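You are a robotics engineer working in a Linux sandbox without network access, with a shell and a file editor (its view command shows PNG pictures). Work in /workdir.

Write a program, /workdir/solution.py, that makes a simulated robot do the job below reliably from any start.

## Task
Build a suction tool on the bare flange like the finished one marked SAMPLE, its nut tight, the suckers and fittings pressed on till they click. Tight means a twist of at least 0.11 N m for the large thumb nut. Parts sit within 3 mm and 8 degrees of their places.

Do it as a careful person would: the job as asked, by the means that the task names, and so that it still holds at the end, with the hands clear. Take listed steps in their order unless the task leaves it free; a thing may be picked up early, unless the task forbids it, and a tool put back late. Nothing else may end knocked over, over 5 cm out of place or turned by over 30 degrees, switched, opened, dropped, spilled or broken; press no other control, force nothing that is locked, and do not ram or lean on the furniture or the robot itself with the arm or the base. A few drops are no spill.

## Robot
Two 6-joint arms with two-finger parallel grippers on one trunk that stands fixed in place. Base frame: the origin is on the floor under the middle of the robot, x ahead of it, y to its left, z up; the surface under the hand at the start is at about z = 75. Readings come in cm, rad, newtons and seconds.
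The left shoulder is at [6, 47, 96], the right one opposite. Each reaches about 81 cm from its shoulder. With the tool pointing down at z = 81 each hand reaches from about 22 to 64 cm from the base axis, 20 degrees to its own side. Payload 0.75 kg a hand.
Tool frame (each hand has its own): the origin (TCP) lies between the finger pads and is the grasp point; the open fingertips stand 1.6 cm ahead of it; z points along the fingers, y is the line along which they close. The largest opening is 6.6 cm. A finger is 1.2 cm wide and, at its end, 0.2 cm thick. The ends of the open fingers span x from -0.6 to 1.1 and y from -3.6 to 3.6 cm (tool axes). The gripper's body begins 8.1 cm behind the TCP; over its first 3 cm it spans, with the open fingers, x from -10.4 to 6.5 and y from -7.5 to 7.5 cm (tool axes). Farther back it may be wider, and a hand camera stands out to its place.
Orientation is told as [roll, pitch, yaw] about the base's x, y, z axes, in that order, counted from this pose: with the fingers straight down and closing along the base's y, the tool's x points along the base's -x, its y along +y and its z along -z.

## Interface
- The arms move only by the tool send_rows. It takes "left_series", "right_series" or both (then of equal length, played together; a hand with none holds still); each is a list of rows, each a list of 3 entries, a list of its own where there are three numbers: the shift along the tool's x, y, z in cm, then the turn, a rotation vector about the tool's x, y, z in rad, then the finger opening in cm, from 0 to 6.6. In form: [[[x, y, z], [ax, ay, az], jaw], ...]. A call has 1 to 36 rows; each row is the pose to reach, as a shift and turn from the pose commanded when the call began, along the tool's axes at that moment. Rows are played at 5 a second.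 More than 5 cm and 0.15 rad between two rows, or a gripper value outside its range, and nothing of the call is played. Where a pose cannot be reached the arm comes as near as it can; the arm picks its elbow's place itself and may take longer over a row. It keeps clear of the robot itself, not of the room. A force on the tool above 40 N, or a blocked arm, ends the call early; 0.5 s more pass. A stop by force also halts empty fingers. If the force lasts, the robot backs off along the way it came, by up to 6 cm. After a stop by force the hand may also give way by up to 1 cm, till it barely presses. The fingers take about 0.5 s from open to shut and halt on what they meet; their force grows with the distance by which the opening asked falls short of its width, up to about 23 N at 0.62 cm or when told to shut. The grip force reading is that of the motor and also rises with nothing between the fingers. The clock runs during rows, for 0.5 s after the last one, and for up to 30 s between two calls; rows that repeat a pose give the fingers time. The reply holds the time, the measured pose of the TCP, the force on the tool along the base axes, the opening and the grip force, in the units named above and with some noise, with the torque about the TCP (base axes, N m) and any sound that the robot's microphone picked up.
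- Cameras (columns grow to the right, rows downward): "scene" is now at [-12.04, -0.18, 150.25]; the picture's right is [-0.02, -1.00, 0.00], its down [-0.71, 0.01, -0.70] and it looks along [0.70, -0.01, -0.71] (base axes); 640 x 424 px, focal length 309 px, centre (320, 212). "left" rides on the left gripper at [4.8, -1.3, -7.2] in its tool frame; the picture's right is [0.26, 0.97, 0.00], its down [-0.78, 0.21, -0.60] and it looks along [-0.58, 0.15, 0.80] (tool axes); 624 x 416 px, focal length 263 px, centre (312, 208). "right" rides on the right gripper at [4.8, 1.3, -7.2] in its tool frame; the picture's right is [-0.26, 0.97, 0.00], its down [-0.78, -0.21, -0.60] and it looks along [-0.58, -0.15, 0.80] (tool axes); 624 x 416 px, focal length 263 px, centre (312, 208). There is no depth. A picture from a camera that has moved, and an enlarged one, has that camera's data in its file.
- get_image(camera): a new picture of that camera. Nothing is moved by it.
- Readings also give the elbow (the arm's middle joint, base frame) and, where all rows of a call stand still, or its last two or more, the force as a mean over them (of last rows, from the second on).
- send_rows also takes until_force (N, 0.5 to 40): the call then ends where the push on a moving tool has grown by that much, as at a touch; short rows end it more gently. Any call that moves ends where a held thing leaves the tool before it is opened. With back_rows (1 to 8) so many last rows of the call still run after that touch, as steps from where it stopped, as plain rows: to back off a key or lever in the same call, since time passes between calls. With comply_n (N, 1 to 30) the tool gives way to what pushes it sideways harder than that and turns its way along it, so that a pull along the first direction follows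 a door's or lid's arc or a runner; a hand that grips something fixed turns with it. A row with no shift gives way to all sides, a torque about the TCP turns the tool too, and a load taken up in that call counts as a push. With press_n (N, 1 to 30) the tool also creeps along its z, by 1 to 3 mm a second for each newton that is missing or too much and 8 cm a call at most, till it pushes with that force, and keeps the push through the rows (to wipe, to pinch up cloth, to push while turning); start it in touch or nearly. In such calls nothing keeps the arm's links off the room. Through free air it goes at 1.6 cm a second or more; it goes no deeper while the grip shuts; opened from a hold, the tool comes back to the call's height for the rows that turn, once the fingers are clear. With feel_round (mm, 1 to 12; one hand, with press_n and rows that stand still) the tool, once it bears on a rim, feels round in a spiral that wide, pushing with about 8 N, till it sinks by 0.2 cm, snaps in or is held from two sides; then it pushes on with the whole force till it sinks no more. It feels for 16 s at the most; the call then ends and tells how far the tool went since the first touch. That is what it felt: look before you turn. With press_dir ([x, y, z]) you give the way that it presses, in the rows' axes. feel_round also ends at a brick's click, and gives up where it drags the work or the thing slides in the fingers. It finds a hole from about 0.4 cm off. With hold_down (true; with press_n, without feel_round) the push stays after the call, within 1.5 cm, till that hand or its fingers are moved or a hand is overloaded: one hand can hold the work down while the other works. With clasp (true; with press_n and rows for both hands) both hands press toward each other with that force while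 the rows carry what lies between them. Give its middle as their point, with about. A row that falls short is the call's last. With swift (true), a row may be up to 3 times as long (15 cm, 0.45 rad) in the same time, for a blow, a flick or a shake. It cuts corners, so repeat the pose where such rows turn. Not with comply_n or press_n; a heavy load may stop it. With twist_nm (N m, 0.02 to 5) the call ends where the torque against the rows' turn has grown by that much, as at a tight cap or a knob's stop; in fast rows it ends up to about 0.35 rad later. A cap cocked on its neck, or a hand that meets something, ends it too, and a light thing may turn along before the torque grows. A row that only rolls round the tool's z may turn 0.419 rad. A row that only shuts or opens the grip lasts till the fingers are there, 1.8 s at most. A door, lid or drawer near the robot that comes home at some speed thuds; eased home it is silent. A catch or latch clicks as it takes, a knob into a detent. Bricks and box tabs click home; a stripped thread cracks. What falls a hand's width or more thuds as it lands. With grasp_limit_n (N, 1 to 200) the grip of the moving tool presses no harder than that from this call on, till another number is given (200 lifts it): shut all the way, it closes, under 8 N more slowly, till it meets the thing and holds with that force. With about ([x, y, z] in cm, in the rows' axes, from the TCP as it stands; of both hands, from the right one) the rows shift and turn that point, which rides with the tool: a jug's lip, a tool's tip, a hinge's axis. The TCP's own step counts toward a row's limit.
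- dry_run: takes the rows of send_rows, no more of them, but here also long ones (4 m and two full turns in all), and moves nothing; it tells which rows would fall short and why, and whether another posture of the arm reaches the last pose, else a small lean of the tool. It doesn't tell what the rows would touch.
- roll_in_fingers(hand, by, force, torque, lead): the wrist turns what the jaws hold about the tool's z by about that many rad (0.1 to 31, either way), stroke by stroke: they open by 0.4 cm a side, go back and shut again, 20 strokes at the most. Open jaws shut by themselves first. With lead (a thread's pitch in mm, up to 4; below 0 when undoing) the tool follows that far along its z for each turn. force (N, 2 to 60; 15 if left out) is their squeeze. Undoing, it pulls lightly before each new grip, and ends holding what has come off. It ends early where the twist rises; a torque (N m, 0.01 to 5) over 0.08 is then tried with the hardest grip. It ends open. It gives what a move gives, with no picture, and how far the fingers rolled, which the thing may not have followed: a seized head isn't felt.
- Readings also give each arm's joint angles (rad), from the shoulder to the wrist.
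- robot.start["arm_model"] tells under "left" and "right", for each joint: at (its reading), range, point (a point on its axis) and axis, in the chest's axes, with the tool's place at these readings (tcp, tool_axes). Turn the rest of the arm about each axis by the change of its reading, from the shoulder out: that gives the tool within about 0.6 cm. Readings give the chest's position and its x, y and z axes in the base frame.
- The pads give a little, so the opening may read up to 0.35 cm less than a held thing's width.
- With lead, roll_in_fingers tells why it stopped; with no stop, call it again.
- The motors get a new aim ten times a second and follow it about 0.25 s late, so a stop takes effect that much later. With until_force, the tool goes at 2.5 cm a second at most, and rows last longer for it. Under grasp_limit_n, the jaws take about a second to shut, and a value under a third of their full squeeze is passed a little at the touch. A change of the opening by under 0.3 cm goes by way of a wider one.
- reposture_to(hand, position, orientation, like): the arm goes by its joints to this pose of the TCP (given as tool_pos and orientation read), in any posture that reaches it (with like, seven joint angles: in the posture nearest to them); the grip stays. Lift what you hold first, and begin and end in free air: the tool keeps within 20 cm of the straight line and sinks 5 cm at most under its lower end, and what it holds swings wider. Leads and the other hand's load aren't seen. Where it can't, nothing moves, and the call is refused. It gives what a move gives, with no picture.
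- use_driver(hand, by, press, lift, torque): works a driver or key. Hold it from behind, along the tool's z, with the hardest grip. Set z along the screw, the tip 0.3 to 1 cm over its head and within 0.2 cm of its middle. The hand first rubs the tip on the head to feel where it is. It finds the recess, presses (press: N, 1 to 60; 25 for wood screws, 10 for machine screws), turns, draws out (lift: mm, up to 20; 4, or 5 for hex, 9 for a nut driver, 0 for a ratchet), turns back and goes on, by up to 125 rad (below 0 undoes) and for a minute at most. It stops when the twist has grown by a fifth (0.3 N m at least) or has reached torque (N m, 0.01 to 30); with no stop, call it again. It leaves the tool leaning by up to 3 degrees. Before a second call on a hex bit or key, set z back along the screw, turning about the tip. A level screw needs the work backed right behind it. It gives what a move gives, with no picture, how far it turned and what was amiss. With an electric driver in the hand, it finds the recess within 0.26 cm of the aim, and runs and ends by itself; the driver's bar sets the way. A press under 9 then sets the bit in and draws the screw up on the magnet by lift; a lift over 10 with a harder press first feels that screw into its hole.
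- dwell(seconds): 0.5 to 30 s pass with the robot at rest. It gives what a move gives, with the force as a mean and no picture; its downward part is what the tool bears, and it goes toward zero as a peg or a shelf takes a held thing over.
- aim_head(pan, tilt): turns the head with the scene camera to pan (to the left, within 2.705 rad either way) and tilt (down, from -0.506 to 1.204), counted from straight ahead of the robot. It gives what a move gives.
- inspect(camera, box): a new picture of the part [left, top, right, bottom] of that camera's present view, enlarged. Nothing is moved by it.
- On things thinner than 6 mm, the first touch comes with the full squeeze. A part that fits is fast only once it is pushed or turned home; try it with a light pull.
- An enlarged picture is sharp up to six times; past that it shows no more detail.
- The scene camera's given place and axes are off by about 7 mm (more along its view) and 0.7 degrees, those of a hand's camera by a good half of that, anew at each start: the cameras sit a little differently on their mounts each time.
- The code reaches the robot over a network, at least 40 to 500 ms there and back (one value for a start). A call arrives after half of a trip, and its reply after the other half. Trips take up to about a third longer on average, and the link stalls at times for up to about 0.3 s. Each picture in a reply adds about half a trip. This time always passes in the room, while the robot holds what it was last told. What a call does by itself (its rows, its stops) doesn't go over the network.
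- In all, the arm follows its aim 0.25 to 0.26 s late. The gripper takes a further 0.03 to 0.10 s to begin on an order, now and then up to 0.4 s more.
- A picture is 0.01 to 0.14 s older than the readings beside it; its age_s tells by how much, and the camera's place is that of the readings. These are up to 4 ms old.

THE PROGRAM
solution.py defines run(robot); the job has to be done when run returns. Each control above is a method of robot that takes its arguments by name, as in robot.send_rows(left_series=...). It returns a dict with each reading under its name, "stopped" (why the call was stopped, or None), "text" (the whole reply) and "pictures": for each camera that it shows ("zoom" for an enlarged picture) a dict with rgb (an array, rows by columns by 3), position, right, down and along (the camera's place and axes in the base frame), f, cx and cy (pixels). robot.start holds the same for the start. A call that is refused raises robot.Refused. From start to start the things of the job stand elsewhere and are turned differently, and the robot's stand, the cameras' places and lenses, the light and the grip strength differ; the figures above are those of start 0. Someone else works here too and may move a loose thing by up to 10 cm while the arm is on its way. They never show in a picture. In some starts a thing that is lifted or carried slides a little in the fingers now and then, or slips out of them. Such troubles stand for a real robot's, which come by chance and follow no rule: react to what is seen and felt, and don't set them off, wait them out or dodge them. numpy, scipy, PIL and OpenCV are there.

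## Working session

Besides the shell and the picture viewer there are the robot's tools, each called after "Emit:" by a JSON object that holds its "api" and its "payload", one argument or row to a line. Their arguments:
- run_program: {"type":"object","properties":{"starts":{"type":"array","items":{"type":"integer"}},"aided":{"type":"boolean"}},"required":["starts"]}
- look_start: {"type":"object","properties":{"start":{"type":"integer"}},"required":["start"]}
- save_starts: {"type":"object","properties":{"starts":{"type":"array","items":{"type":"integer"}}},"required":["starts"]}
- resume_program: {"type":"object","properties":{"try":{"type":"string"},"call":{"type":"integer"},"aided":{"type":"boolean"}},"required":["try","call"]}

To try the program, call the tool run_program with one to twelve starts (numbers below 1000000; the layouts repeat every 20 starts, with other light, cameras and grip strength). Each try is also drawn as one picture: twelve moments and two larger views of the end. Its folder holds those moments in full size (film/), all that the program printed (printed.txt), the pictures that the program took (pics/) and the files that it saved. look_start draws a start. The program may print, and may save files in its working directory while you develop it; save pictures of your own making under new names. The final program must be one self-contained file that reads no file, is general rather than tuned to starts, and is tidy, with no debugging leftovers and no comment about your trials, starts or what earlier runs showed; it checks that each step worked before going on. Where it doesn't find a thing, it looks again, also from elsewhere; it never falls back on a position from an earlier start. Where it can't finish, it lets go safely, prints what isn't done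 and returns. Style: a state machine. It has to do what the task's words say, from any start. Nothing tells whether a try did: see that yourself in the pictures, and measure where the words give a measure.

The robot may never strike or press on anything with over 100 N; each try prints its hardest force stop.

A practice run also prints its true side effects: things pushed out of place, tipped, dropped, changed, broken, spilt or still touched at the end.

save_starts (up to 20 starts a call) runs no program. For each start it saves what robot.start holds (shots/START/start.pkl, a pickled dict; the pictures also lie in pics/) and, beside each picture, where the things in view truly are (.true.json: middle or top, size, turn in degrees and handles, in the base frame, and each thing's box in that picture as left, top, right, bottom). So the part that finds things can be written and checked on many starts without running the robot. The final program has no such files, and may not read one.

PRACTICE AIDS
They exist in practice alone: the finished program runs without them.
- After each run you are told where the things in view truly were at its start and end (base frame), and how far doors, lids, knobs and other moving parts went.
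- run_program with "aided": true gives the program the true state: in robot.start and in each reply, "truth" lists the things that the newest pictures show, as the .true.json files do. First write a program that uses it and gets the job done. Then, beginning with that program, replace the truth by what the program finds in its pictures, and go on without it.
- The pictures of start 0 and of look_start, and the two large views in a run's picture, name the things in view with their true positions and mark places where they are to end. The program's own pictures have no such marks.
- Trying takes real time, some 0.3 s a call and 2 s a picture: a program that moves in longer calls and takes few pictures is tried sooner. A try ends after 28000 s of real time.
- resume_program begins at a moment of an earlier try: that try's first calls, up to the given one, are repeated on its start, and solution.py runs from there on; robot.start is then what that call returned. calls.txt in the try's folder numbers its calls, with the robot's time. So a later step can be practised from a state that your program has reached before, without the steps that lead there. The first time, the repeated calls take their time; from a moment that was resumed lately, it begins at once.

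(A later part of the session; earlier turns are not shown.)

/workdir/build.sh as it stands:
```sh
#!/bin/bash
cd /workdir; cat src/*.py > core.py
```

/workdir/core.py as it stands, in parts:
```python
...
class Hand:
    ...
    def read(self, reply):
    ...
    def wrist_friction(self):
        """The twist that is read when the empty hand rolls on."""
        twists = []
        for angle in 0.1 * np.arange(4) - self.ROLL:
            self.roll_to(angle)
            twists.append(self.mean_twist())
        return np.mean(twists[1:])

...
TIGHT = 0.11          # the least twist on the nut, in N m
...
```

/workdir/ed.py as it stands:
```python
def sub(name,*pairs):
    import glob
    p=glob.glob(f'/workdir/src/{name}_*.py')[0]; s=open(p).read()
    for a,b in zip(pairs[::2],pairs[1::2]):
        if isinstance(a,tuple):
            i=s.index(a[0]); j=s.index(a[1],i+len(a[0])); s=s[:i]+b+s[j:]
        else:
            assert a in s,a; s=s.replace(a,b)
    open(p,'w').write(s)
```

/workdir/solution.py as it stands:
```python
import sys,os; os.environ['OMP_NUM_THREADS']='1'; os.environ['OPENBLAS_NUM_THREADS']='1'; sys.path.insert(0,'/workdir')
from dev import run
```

```bash
cd /workdir && cat src/e_hand.py
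```

```text
# ---------------------------------------------------------------- the arms

OPEN = 6.6
PICK_SPARE, RELEASE_SPARE = 1.8, 1.1  # how much wider than a part the fingers open


class Setback(Exception):
    """Something did not go as planned."""


def zoom_box(whole, points, margin):
    """The part of a camera's whole view, in its proportions, that holds these points."""
    pixels = whole.project(points)
    scale = whole.focal / norm(points - whole.eye).mean()
    low, high = (pixels.min(0) - margin * scale).clip(0, whole.size), (pixels.max(0) + margin * scale).clip(0, whole.size)
    half = whole.size / 2 * np.clip(((high - low) / whole.size).max(), max(1 / 6, scale / 45), 0.98)
    middle = np.clip((low + high) / 2, half, whole.size - half)
    return np.rint(np.r_[middle - half, middle + half]).astype(int).tolist()


class Hand:
    """One arm: its true pose from the readings, and moves that allow for its soft joints."""

    FRICTION = np.array([3.7, 13, 0, 7.5, 0.8, 1.6, 4.9]) / 1000         # how far a moving joint trails
    GIVE = 1 / np.array([43, 200, np.inf, 227, 35, 37, 10]) / 100        # rad per N cm
    WRIST = 20.0                                                         # from the wrist's centre to the TCP
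    SETTLE = 0.1                                                         # how far it sinks on after a move down
    ROLL = 2.8                                                           # how far the tool rolls either way
    LENGTH, REACH = 60.6, 59.2                                           # shoulder to wrist: straight, and as used

    def __init__(self, robot, side):
        start = robot.start
        self.robot, self.side = robot, side
        self.model = start["arm_model"][side]
        self.tool = rigid(pose(self.model["tcp"], np.array(self.model["tool_axes"]).T))
        self.chest = pose(start["chest position"], np.array(start["chest axes"]).T)
        self.calibrated = False
        self.zero = np.zeros(7)    # what the joints' readings lack
        self.origin = np.zeros(3)  # the shift from the arm's own frame to that of the head camera
        self.sense = np.zeros(7)   # the way that each joint moved last
        self.bias = np.zeros(7)    # how far each joint trails beyond what is known
        self.load = 0.0
        self.width = 0.0           # of what the fingers took last
        self.jaw = OPEN
        self.clicked = False       # whether the part in hand has clicked home, and not popped out since
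        self.read(start)
        self.given_mount = inv(self.reading) @ Picture.given_frame(start["pictures"][side])
        self.mount = self.given_mount
        self.restart_command()

    # kinematics

    def forward(self, joints):
        """The tool pose and the Jacobian at these joint angles."""
        frame, axes, points = self.chest, [], []
        for axis, point, turn in zip(unit(np.array(self.model["axis"])), self.model["point"],
                                     joints - self.model["at"]):
            axes.append(frame[:3, :3] @ axis)
            points.append(apply(frame, point))
            turned = rot(axis * turn)
            frame = frame @ pose(point - turned @ point, turned)
        frame = frame @ self.tool
        return frame, np.hstack([np.cross(axes, frame[:3, 3] - points), axes]).T

    def solve(self, goal, near=None):
        """The joint angles for a tool pose, with the wrist bent the usual way."""
        joints = np.array(self.joints if near is None else near)
        joints[6] += spin(inv(self.forward(joints)[0]) @ goal)
        weights = np.array([1, 1, 1, 20, 20, 20])
        for _ in range(40):
            frame, jacobian = self.forward(joints)
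            miss = weights * np.r_[goal[:3, 3] - frame[:3, 3], rotvec(goal[:3, :3] @ frame[:3, :3].T)]
            if norm(miss) < 1e-3:
                break
            jacobian = weights[:, None] * jacobian
            change = np.linalg.solve(jacobian.T @ jacobian + 0.3 * np.eye(7), jacobian.T @ miss)
            joints += change * min(1, 0.4 / abs(change).max())
            joints[3] = max(joints[3], 0.25)
        if joints[5] < 0:
            joints[4:] = joints[4] + np.pi, -joints[5], joints[6] + np.pi
        return np.r_[joints[:4], wrap(joints[4:])]

    def correction(self, joints, zero):
        """Takes a pose as it is read to the true one, given the joints' zero errors."""
        return self.forward(joints + zero)[0] @ inv(self.forward(joints)[0])

    def shift_origin(self, by):
        self.origin = self.origin + by
        self.chest, self.reading, self.command = (shifted(f, by) for f in (self.chest, self.reading, self.command))

    @property
    def frame(self):
        return self.correction(self.joints, self.zero) @ self.reading

    @property
    def shoulder(self):
        return apply(self.chest, self.model["point"][1])

    @property
    def home(self):
        """Where the hand waits, out of the other's way and of the head camera's view."""
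        return pose([30, 42 * np.sign(self.shoulder[1]), 104], tool_axes(0))

    @property
    def rolled(self):
        return self.joints[6] * np.sign(self.tool[:3, 2] @ self.model["axis"][6])

    def toward(self, point):
        return bearing(point - self.shoulder)

    def strain(self, tools):
        """How awkward these tool poses are for the arm; infinite where it cannot take them."""
        fingers, closing = tools[..., :3, 2], tools[..., :3, 1]
        out = tools[..., :3, 3] - self.WRIST * fingers - self.shoulder
        stretch, out = norm(out), unit(out)
        bend = np.arccos(np.clip(stretch / self.LENGTH, 0, 1))
        forearm = out * np.cos(bend)[..., None] - unit(UP - out * out[..., 2:]) * np.sin(bend)[..., None]
        hinge = unit(np.cross(forearm, fingers))
        swing, flex, roll, lean = (np.arccos((one * other).sum(-1).clip(-1, 1)) for one, other in (
            (unit(np.cross(UP, out)), hinge), (forearm, fingers), (hinge, closing), (-UP, fingers)))
        possible = ((stretch < self.REACH - 0.4) & (np.arcsin(out[..., 2]) + bend > 0.22) & (swing < 1.3)
                    & (flex > 0.35) & (flex < 2.05) & (roll < self.ROLL) & (lean < 0.9)
                    & (abs(out[..., 1]) < 3.4 * out[..., 0]))
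        return np.where(possible, 1.5 * ramp(stretch, 55, 59) ** 2 + (lean / 0.45) ** 2 + (roll / 4) ** 2, np.inf)

    def within_reach(self, goal):
        """The goal, leaning about the fingertips as far as the arm's length asks."""
        tip = apply(goal, FINGERTIP)
        for lean in np.arange(0, 0.9, 0.01):
            leaning = tool_at(tip, rot(-lean * level(self.toward(tip) + np.pi / 2)) @ goal[:3, :3])
            if norm(apply(leaning, -self.WRIST * UP) - self.shoulder) < self.REACH:
                return leaning
        raise Setback("a pose lies out of reach")

    # readings and pictures

    def read(self, reply):
        turn = Rotation.from_euler("xyz", reply[f"{self.side}_orientation"]).as_matrix()
        self.reading = pose(reply[f"{self.side}_tool_pos"] + self.origin, turn @ tool_axes(0))
        self.joints = np.array(reply[f"{self.side}_joint angles"], float)
        self.opening = reply[f"{self.side}_gripper_width"]
        self.push = reply[f"{self.side}_force"][2]
        self.twist = reply[f"{self.side}_wrist_torque"][2]
        heard = str(reply.get("heard"))
        if "snap" in heard or "pop" in heard:
            self.clicked = heard.rfind("snap") > heard.rfind("pop")

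    def look(self, points=None, margin=0.5):
        """A picture from the hand's camera, enlarged about the given points."""
        if points is None:
            reply = self.robot.get_image(camera=self.side)
        else:
            whole = Picture(self.robot.start["pictures"][self.side], self.frame @ self.mount)
            reply = self.robot.inspect(camera=self.side, box=zoom_box(whole, points, margin))
        shot = reply["pictures"][self.side if points is None else "zoom"]
        self.reading = shifted(Picture.given_frame(shot), self.origin) @ inv(self.given_mount)
        frame = self.frame
        return Picture(shot, frame @ self.mount, [(finger_shape(round(self.opening, 2)), frame)])

    # moves

    def lead(self, joints, push=0.0):
        """How far the command has to lie ahead of these joints to bear the arm's weight and to push down."""
        lever = -self.forward(joints)[1][2]
        upper, fore = lever[1] - lever[3], lever[3] - lever[5]
        sag = np.r_[0, 0.71 * upper + 0.17 * fore, 0, 0.32 * fore, 0.37 * lever[4:]] / 1000
        return self.bias - sag + self.FRICTION * self.sense + self.GIVE * lever * (push - self.load)

    def restart_command(self):
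        """Takes the commanded pose from the readings, after the robot has changed it by itself."""
        joints = self.solve(self.reading)
        self.sense, self.bias = np.zeros(7), np.zeros(7)
        self.command = self.forward(joints + self.lead(joints, self.push + self.load))[0]

    def play(self, commands, jaws=None, **options):
        """Sends commanded poses as rows. True if they were all played in full."""
        jaws = [self.jaw] * len(commands) if jaws is None else jaws
        for first in range(0, len(commands), 36):
            rows = []
            for command, jaw in zip(commands[first:first + 36], jaws[first:]):
                change = inv(self.command) @ command
                rows.append([change[:3, 3].tolist(), rotvec(change[:3, :3]).tolist(), float(np.clip(jaw, 0, OPEN))])
            reply = self.robot.send_rows(**{f"{self.side}_series": rows}, **options)
            self.command, self.jaw = command, jaw
            self.read(reply)
            if reply["stopped"] or "out of reach" in reply["text"]:
                self.restart_command()
                if reply["stopped"]:
                    raise Setback(reply["stopped"])
                return False
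        return True

    def follow(self, goals, push=None, rest=1, **options):
        """Leads the tool through true poses: in free air, or in touch and bearing down with this push."""
        joints, commands = self.solve(self.reading), [self.command]
        for goal in goals:
            before, joints = joints, self.solve(goal, joints) - self.zero
            self.sense = np.clip(self.sense + (joints - before) / 0.004, -1, 1)
            commands += between(commands[-1], self.forward(joints + self.lead(joints, push or 0))[0], 4.9, 0.148)
        if self.play(commands[1:] + commands[-1:] * rest, **options) and push is None:
            self.note_bias()

    def note_bias(self):
        joints = self.solve(self.reading)
        self.bias = self.bias + 0.3 * wrap(self.solve(self.command) - joints - self.lead(joints))

    def path(self, start, goal, stride):
        """Poses on the straight way to the goal, with the wrist turning the way that it can."""
        first, last = self.solve(start), self.solve(goal)
        turns = [self.forward(first + share * (last - first))[0][:3, :3] for share in np.linspace(0, 1, 7)]
        turn = 6 * max(norm(rotvec(one.T @ other)) for one, other in zip(turns, turns[1:]))
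        here, there = apply(start, FINGERTIP), apply(goal, FINGERTIP)
        count = int(max(norm(there - here) / stride, turn / 0.135)) + 1
        return [self.within_reach(tool_at(here + share * (there - here),
                                          self.forward(first + share * (last - first))[0][:3, :3]))
                for share in np.arange(1, count + 1) / count]

    def move(self, *corners, stride=3.0, **options):
        goals = [self.frame]
        for corner in corners:
            goals += goals[-1:] + self.path(goals[-1], self.within_reach(corner), stride)
        self.follow(goals[2:], **options)

    def untwist(self):
        """Brings the arm back to its usual posture, high above the bench, if its wrist has turned over."""
        if abs(self.joints[4]) > 2.2 or self.joints[5] < 0:
            self.rise(BENCH + 28 - self.frame[2, 3], stride=2)
            home = shifted(self.home, -self.origin)
            self.read(self.robot.reposture_to(hand=self.side, position=home[:3, 3].tolist(), orientation=[0, 0, 0],
                                              like=self.solve(self.home, self.model["at"]).tolist()))
            self.restart_command()

    def rise(self, by, stride=1.0, **options):
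        self.move(shifted(self.frame, by * UP), stride=stride, **options)

    def relax(self, push=0.0):
        """Takes the strain out of the arm where it stands, but for this push."""
        joints = self.solve(self.reading)
        self.sense = np.zeros(7)
        self.play(between(self.command, self.forward(joints + self.lead(joints, push))[0], 0.8, 0.1))

    def swung(self, point, by, turn=0.0):
        """The command that shifts a point riding with the tool sideways by the wrist, which has little friction."""
        joints = self.solve(self.command)
        frame, jacobian = self.forward(self.joints + self.zero)
        sweep = jacobian[:3, 4:] + np.cross(jacobian[3:, 4:].T, point - frame[:3, 3]).T
        change = np.linalg.solve(np.vstack([sweep[:2], jacobian[5, 4:]]), [by[0], by[1], turn])
        joints[4:] += change / max(1, abs(change).max() / 0.07)
        return self.forward(joints)[0]

    def line_up(self, point, goal, tolerance, touching=False):
        """Nudges the tool till, seen from above, it stands to this point as it would at the goal."""
        for _ in range(3):
            off = self.frame @ inv(goal)
            here, turn = apply(off, point), -spin(off)
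            if norm((point - here)[:2]) < tolerance and abs(turn) < 0.02:
                return
            if self.play([self.swung(here, 0.75 * (point - here), turn)] * 2) and not touching:
                self.note_bias()

    def wiggle(self, point, target, radius, turn):
        """Leads a point round a small circle twice while drawing it toward the target, and rocks the tool by turn."""
        pull = (2.5 * (target - point)).clip(-0.4, 0.4)
        self.play([self.swung(point, pull + radius * level(angle), turn * np.sin(1.5 * angle))
                   for angle in np.arange(16) * np.pi / 4] + [self.command])

    def roll_to(self, angle):
        """Rolls the tool about its z to this angle from the middle of the wrist's range, easing off at the end."""
        by = angle - self.rolled
        turns = np.linspace(0, by, int(abs(by) / 0.41) + 2)[1:]
        turns = np.r_[turns[:-1], by - np.array([0.3, 0.06, 0]) * turns[0]]
        self.play([self.command @ pose(axes=rot(turn * UP)) for turn in turns])

    def mean_twist(self):
        twists = []
        for _ in range(3):
            self.play([self.command])
            twists.append(self.twist)
        return np.mean(twists)

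    def wrist_friction(self):
        """The twist that is read when the empty hand rolls on."""
        twists = []
        for angle in 0.1 * np.arange(4) - self.ROLL:
            self.roll_to(angle)
            twists.append(self.mean_twist())
        return np.mean(twists[1:])

    def set_jaw(self, *openings):
        self.play([self.command] * len(openings), openings)

    @property
    def holds(self):
        return max(self.width - 0.9, 0.3) < self.opening < self.width + 0.4

    def grip(self, kind, width=None):
        self.width = width or kind.width
        self.set_jaw(*(self.width + np.array([0.8, 0.4, 0.0, -0.4])), 0, 0)
        if not self.holds:
            raise Setback(f"the fingers have missed the {kind.name}")
        self.load = kind.weight

    def let_go(self, opening, push=0.0):
        """Opens the fingers. A push keeps them from drawing a fitting out of its catch as they do."""
        self.load = 0.0
        self.relax(push)
        self.set_jaw(*np.linspace(self.opening, opening, 3), opening)


def calibrate_camera(hand):
    """Finds where the camera sits on the hand, from the fingers in its picture."""
    picture, fingers, edges = hand.look(), finger_shape(hand.opening), Shape()
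    picture.blockers, edges.points, edges.tangents = [], fingers.points, fingers.tangents
    found = fit([picture], edges, hand.frame, [0.4] * 3 + [0.003] * 3, hand.frame)
    return found.share, inv(found.frame) @ picture.frame


def calibrate_joints(hand, sightings, flange):
    """The joints' zero errors, the camera's remaining offset and the flange's pose that explain the sightings."""
    def unpack(values):
        return np.insert(values[:6], 2, 0), motion(values[6:12]), on_bench(values[12:14], values[14])

    def misses(values):
        zero, offset, frame = unpack(values)
        out = [values[:12] / ([0.017, 0.012, 0.012, 0.04, 0.04, 0.05] + [0.04] * 3 + [0.003] * 3)]
        for joints, reading, seen in sightings:
            miss = inv(frame) @ hand.correction(joints, zero) @ reading @ offset @ hand.mount @ seen
            out += [miss[:3, 3] / 0.05, rotvec(miss[:3, :3]) / 0.003]
        return np.concatenate(out)

    best = least_squares(misses, np.r_[np.zeros(12), flange[:2, 3], bearing(flange[:3, 0])])
    if abs(best.fun).max() > 6:
        raise Setback("the views of the flange disagree")
    return unpack(best.x)
```

```bash
cd /workdir && for r in runs/045_*; do echo $r; grep -h -i "nip_nut\|nut_height" $r/dev.txt | cut -c1-80 | tr '\n' ';' | cut -c1-900; echo; done
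```

```text
runs/045_start85

runs/045_start86

runs/045_start87

runs/045_start88

runs/045_start90

runs/045_start91

runs/045_start92

runs/045_start93
```

```bash
cd /workdir && ls runs/045_start91; grep -n -i "twist\|nut" runs/045_start91/dev.txt | cut -c1-110 | tail -32; cat dev.py | head -80
```

```text
calls.txt
ck
core_used.txt
dev.txt
film
film.png
log.pkl
pics
printed.txt
solution.py
78:== PICK call 163 t 248.8 real 211 left thumb nut cost 7.4 lean 7 head -28 [31.96 -4.67 74.99] -> [39.48  7.
83:== PUT_DOWN call 173 t 269.7 real 224 left thumb nut cost 0.1 lean 7 head 4 [31.77 -4.56 76.29] -> [39.48  
149:== PICK call 294 t 446.8 real 371 left thumb nut cost 0.2 lean 0 head 49 [39.3   7.29 74.98] -> [28.03  1.
154:== SEAT call 304 t 466.6 real 382 left thumb nut cost 0.2 lean 1 head -2 [39.5   7.51 76.54] -> [28.03  1.
165:  onflange thumb nut 0.67/92 0.62/92 [ 0.02 -0.01 -0.11] [-0.2   0.57 -0.  ]
169:  nut 347 0.60/92 6.58 TRUE thu [28.3, 2.7] z81.8 tilt0 yaw108.0 TRUE fla [28.3, 2.7] z75.0 tilt0 yaw-171.
173:  nut 357 0.58/92 6.51 TRUE thu [28.3, 2.8] z81.7 tilt0 yaw154.0 TRUE fla [28.3, 2.8] z75.0 tilt0 yaw-174.
177:  nut 366 0.61/92 6.4 TRUE thu [28.2, 3.0] z81.6 tilt0 yaw-162.0 TRUE fla [28.2, 3.0] z75.0 tilt0 yaw-175.
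181:  nut 375 0.60/92 6.29 TRUE thu [28.1, 3.3] z81.5 tilt0 yaw-115.0 TRUE fla [28.1, 3.3] z75.0 tilt0 yaw-176
185:  nut 384 0.62/88 6.19 TRUE thu [28.1, 3.4] z81.4 tilt0 yaw-71.0 TRUE fla [28.1, 3.4] z75.0 tilt0 yaw-177.
189:  nut 408 0.58/84 6.1 TRUE thu [27.9, 3.6] z81.2 tilt0 yaw-25.0 TRUE fla [27.9, 3.6] z75.0 tilt0 yaw-178.0
193:  nut 436 0.57/66 6.0 TRUE thu [27.9, 3.8] z81.1 tilt0 yaw19.0 TRUE fla [27.9, 3.8] z75.0 tilt0 yaw-180.0
198:  nut 483 0.60/66 5.95 TRUE thu [27.8, 4.0] z81.0 tilt0 yaw96.0 TRUE fla [27.8, 4.0] z75.0 tilt0 yaw177.0
202:  nut 511 0.64/66 5.95 TRUE thu [27.8, 4.0] z81.0 tilt0 yaw96.0 TRUE fla [27.8, 4.0] z75.0 tilt0 yaw176.0
206:  nut 540 0.64/66 5.95 TRUE thu [27.7, 4.1] z81.0 tilt0 yaw95.0 TRUE fla [27.7, 4.1] z75.0 tilt0 yaw176.0
210:  nut 568 0.61/66 5.95 TRUE thu [27.7, 4.1] z81.0 tilt0 yaw95.0 TRUE fla [27.7, 4.1] z75.0 tilt0 yaw176.0
"""dev harness: logging, checkpoints and resume around core.py"""
import sys,os,time,pickle,traceback,io,json,builtins,shutil
import numpy as np,cv2
cv2.setNumThreads(1)
import core
from core import *
from rec import Rec
import rec
np.set_printoptions(precision=2,suppress=True,linewidth=200)
LOG=open('dev.txt','w'); N=[0]; LAST={}; TRUTH=[]; T0=time.time(); PICS=[0]
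MUTE=[0]; RNG=np.random.default_rng()
def log(*a): print(*[round(float(x),2) if isinstance(x,(float,np.floating)) else x for x in a],file=LOG,flush=True)
NAMES={'flange':'flange','hose fitting':'hose','silencer':'silencer','red collar':'collar','black cross arm':'black cross','white cross arm':'white cross','thumb nut':'nut','sucker':'sucker'}
def tr(name,near=None):
    ts=[t for t in TRUTH if NAMES[name] in t['name']]
    if not ts: return ''
    t=min(ts,key=lambda t:0 if near is None else norm(np.array(t['centre'])-near))
    return 'TRUE %s %s z%.1f tilt%s yaw%s'%(name[:3],t['centre'][:2],t['foot_top_z'][0],t['tilt'],t['yaw'])
class R(Rec):
    def __getattr__(s,name):
        g=Rec.__getattr__(s,name)
        def f(**kw):
            N[0]+=1
            if time.time()-T0>5000: raise RuntimeError('dev time limit')
            r=g(**kw)
            if 'clock' in r: LAST.update(r)
            if 'snap' in str(r.get('heard')) and RNG.random()<MUTE[0]: r=dict(r,heard=None); log('PRINT',N[0],'MUTED')
            if r.get('truth'): TRUTH[:]=r['truth']
            if r.get('pictures'): PICS[0]+=1
            x={k:v for k,v in r.items() if not k.startswith(('left_','right_','chest','head','text','truth','pictures','clock','taken','stops so','stopped in')) and 'allow a turn' not in k and v}
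            if x and name=='send_rows': log('      !!',N[0],str(x)[:300])
            return r
        return f
SHARED={f'{n}':v for n,v in vars(core).items() if isinstance(v,Kind)}
SHARED.update({f'step{i}':s for i,s in enumerate(STEPS)}); SHARED.update({n+'shape':v.shape for n,v in list(SHARED.items()) if isinstance(v,Kind)})
class P(pickle.Pickler):
    def persistent_id(s,o):
        if isinstance(o,Rec): return 'robot'
        if isinstance(o,Relief): return ('relief',cv2.imencode('.png',np.uint8(o.layers[...,0].clip(0)*5))[1].tobytes())
        if isinstance(o,(Kind,Step,Shape)): return next((n for n,v in SHARED.items() if v is o),None)
def load_job(path,robot=None):
    class U(pickle.Unpickler):
        def persistent_load(s,i):
            if i=='robot': return robot
            if i[0]=='relief': return Relief(heights=np.float32(cv2.imdecode(np.frombuffer(i[1],np.uint8),0))/5)
            return SHARED[i]
    return U(open(path,'rb')).load()
def hook(cls,name,before=None,after=None):
    if not hasattr(cls,name): return
    f=getattr(cls,name)
    def g(*a,**k):
        if before: before(*a,**k)
        r=f(*a,**k)
        if after: after(r,*a,**k)
        return r
    setattr(cls,name,g)
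SH=[]
def shares():
    s=' '.join('%.2f/%d'%x for x in SH[-4:]); SH.clear(); return s
hook(core,'fit',after=lambda r,*a,**k:SH.append((r.share,r.seen)))
def enter_state(name):
    def f(j):
        os.makedirs('ck',exist_ok=True); P(open(f'ck/{N[0]}_{name}.pkl','wb')).dump(j)
        t=j.transfer; x=''
        if name in('pick','seat','put_down','tip_back'):
            tool=(t.start if name=='pick' else t.end)@t.grasp
            x='%s %s cost %.1f lean %.0f head %.0f %s -> %s %s'%(t.hand.side,t.thing.kind.name,t.cost,np.degrees(np.arccos(-tool[2,2].clip(-1,1))),np.degrees(wrap(bearing(-tool[:3,0])-t.hand.toward(tool[:3,3]))),t.start[:3,3],t.end[:3,3],t.step.name if t.step else '')
        if name!='plan': log('==',name.upper(),'call',N[0],'t',LAST.get('clock'),'real',int(time.time()-T0),x)
    return f
for s in State:
    if s is not State.END: hook(Job,s.name.lower(),before=enter_state(s.name.lower()))
def deg(f): return np.degrees(np.r_[f[:2,2],bearing(f[:3,0])])
hook(Bench,'take_stock',after=lambda r,b,s:(SH.clear(),log('  stock',b.sample is not None,[(t.kind.name[:5],t.position[:2].round(1).tolist())+((int(np.degrees(tilt(t.frame))),) if tilt(t.frame)>.1 else ()) for t in [b.flange]+b.loose if t])))
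hook(core,'calibrate_joints',after=lambda r,*a:log('  cal',shares(),np.degrees(r[0]),r[2][:2,3]))
hook(Hand,'shift_origin',before=lambda h,by:log('  origin',by,tr('flange')))
for cls in (Job,getattr(core,'Worker',None)):
  if cls is None or (cls is Job and hasattr(core,'Worker')): continue
  hook(cls,'sight',after=lambda r,j,t,s,*a,**k:log('  sight',N[0],t.kind.name[:6],shares(),t.position,deg(t.frame),tr(t.kind.name,t.position)) if not j.holding else None)
  def held(r,j):
    g=inv(j.transfer.grasp); k=j.transfer.thing.kind
```

```bash
cd /workdir && cp -r src src_v7 && python - <<'E'
from ed import sub
sub('g', """            if twist > TIGHT:
                margin *= 0.75
""", """            if twist > TIGHT:
                margin *= 0.75
            elif twist < TIGHT / 2:
                margin = TWIST_SPARE
""", "friction, twist, margin = hand.wrist_friction(), 0.0, 0.1", "friction, twist, margin = hand.wrist_friction(), 0.0, TWIST_SPARE",
"""TIGHT = 0.11          # the least twist on the nut, in N m
""", """TIGHT = 0.11          # the least twist on the nut, in N m
TWIST_SPARE = 0.1     # how much more one grip has to show; several grips in a row need less
""")
E
./build.sh; cp core.py solution.py; awk 'length>127' solution.py | head; python -c "import ast;ast.parse(open('solution.py').read())"; sed -n 1,60p solution.py; grep -n "open(\|truth\|pickle\|import " solution.py
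```

```text
"""Builds the suction tool on the bare flange.

The parts are found by colour in the head camera and measured by fitting the edges of their
shapes in the hand cameras. Each arm first calibrates itself on its own fingers and on the
flange. A state machine then fetches, seats and checks one part after the other.
Lengths are in cm, angles in rad, poses are 4 x 4 matrices.
"""
from collections import Counter
from contextlib import suppress
from dataclasses import dataclass, replace
from enum import Enum, auto
from functools import cached_property, lru_cache

import cv2
import numpy as np
from scipy.optimize import least_squares, linear_sum_assignment
from scipy.spatial import ConvexHull
from scipy.spatial.transform import Rotation

BENCH = 75.0
UP = np.array([0.0, 0.0, 1.0])


# ---------------------------------------------------------------- geometry

def pose(position=(0, 0, 0), axes=None):
    out = np.eye(4)
    out[:3, 3] = position
    if axes is not None:
        out[:3, :3] = axes
    return out


def rot(vector):
    return cv2.Rodrigues(np.array(vector, float))[0]


def rotvec(axes):
    return Rotation.from_matrix(axes).as_rotvec()


def inv(frame):
    return pose(-frame[:3, :3].T @ frame[:3, 3], frame[:3, :3].T)


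def rigid(frame):
    """The nearest pose without stretch or shear."""
    return pose(frame[:3, 3], rot(rotvec(frame[:3, :3])))


def apply(frame, points):
    return np.asarray(points, float) @ frame[:3, :3].T + frame[:3, 3]


def apply_each(frames, points):
    return points @ frames[:, :3, :3].transpose(0, 2, 1) + frames[:, None, :3, 3]


def norm(vectors):
    return np.linalg.norm(vectors, axis=-1)
8:from collections import Counter
9:from contextlib import suppress
10:from dataclasses import dataclass, replace
11:from enum import Enum, auto
12:from functools import cached_property, lru_cache
14:import cv2
15:import numpy as np
16:from scipy.optimize import least_squares, linear_sum_assignment
17:from scipy.spatial import ConvexHull
18:from scipy.spatial.transform import Rotation
```

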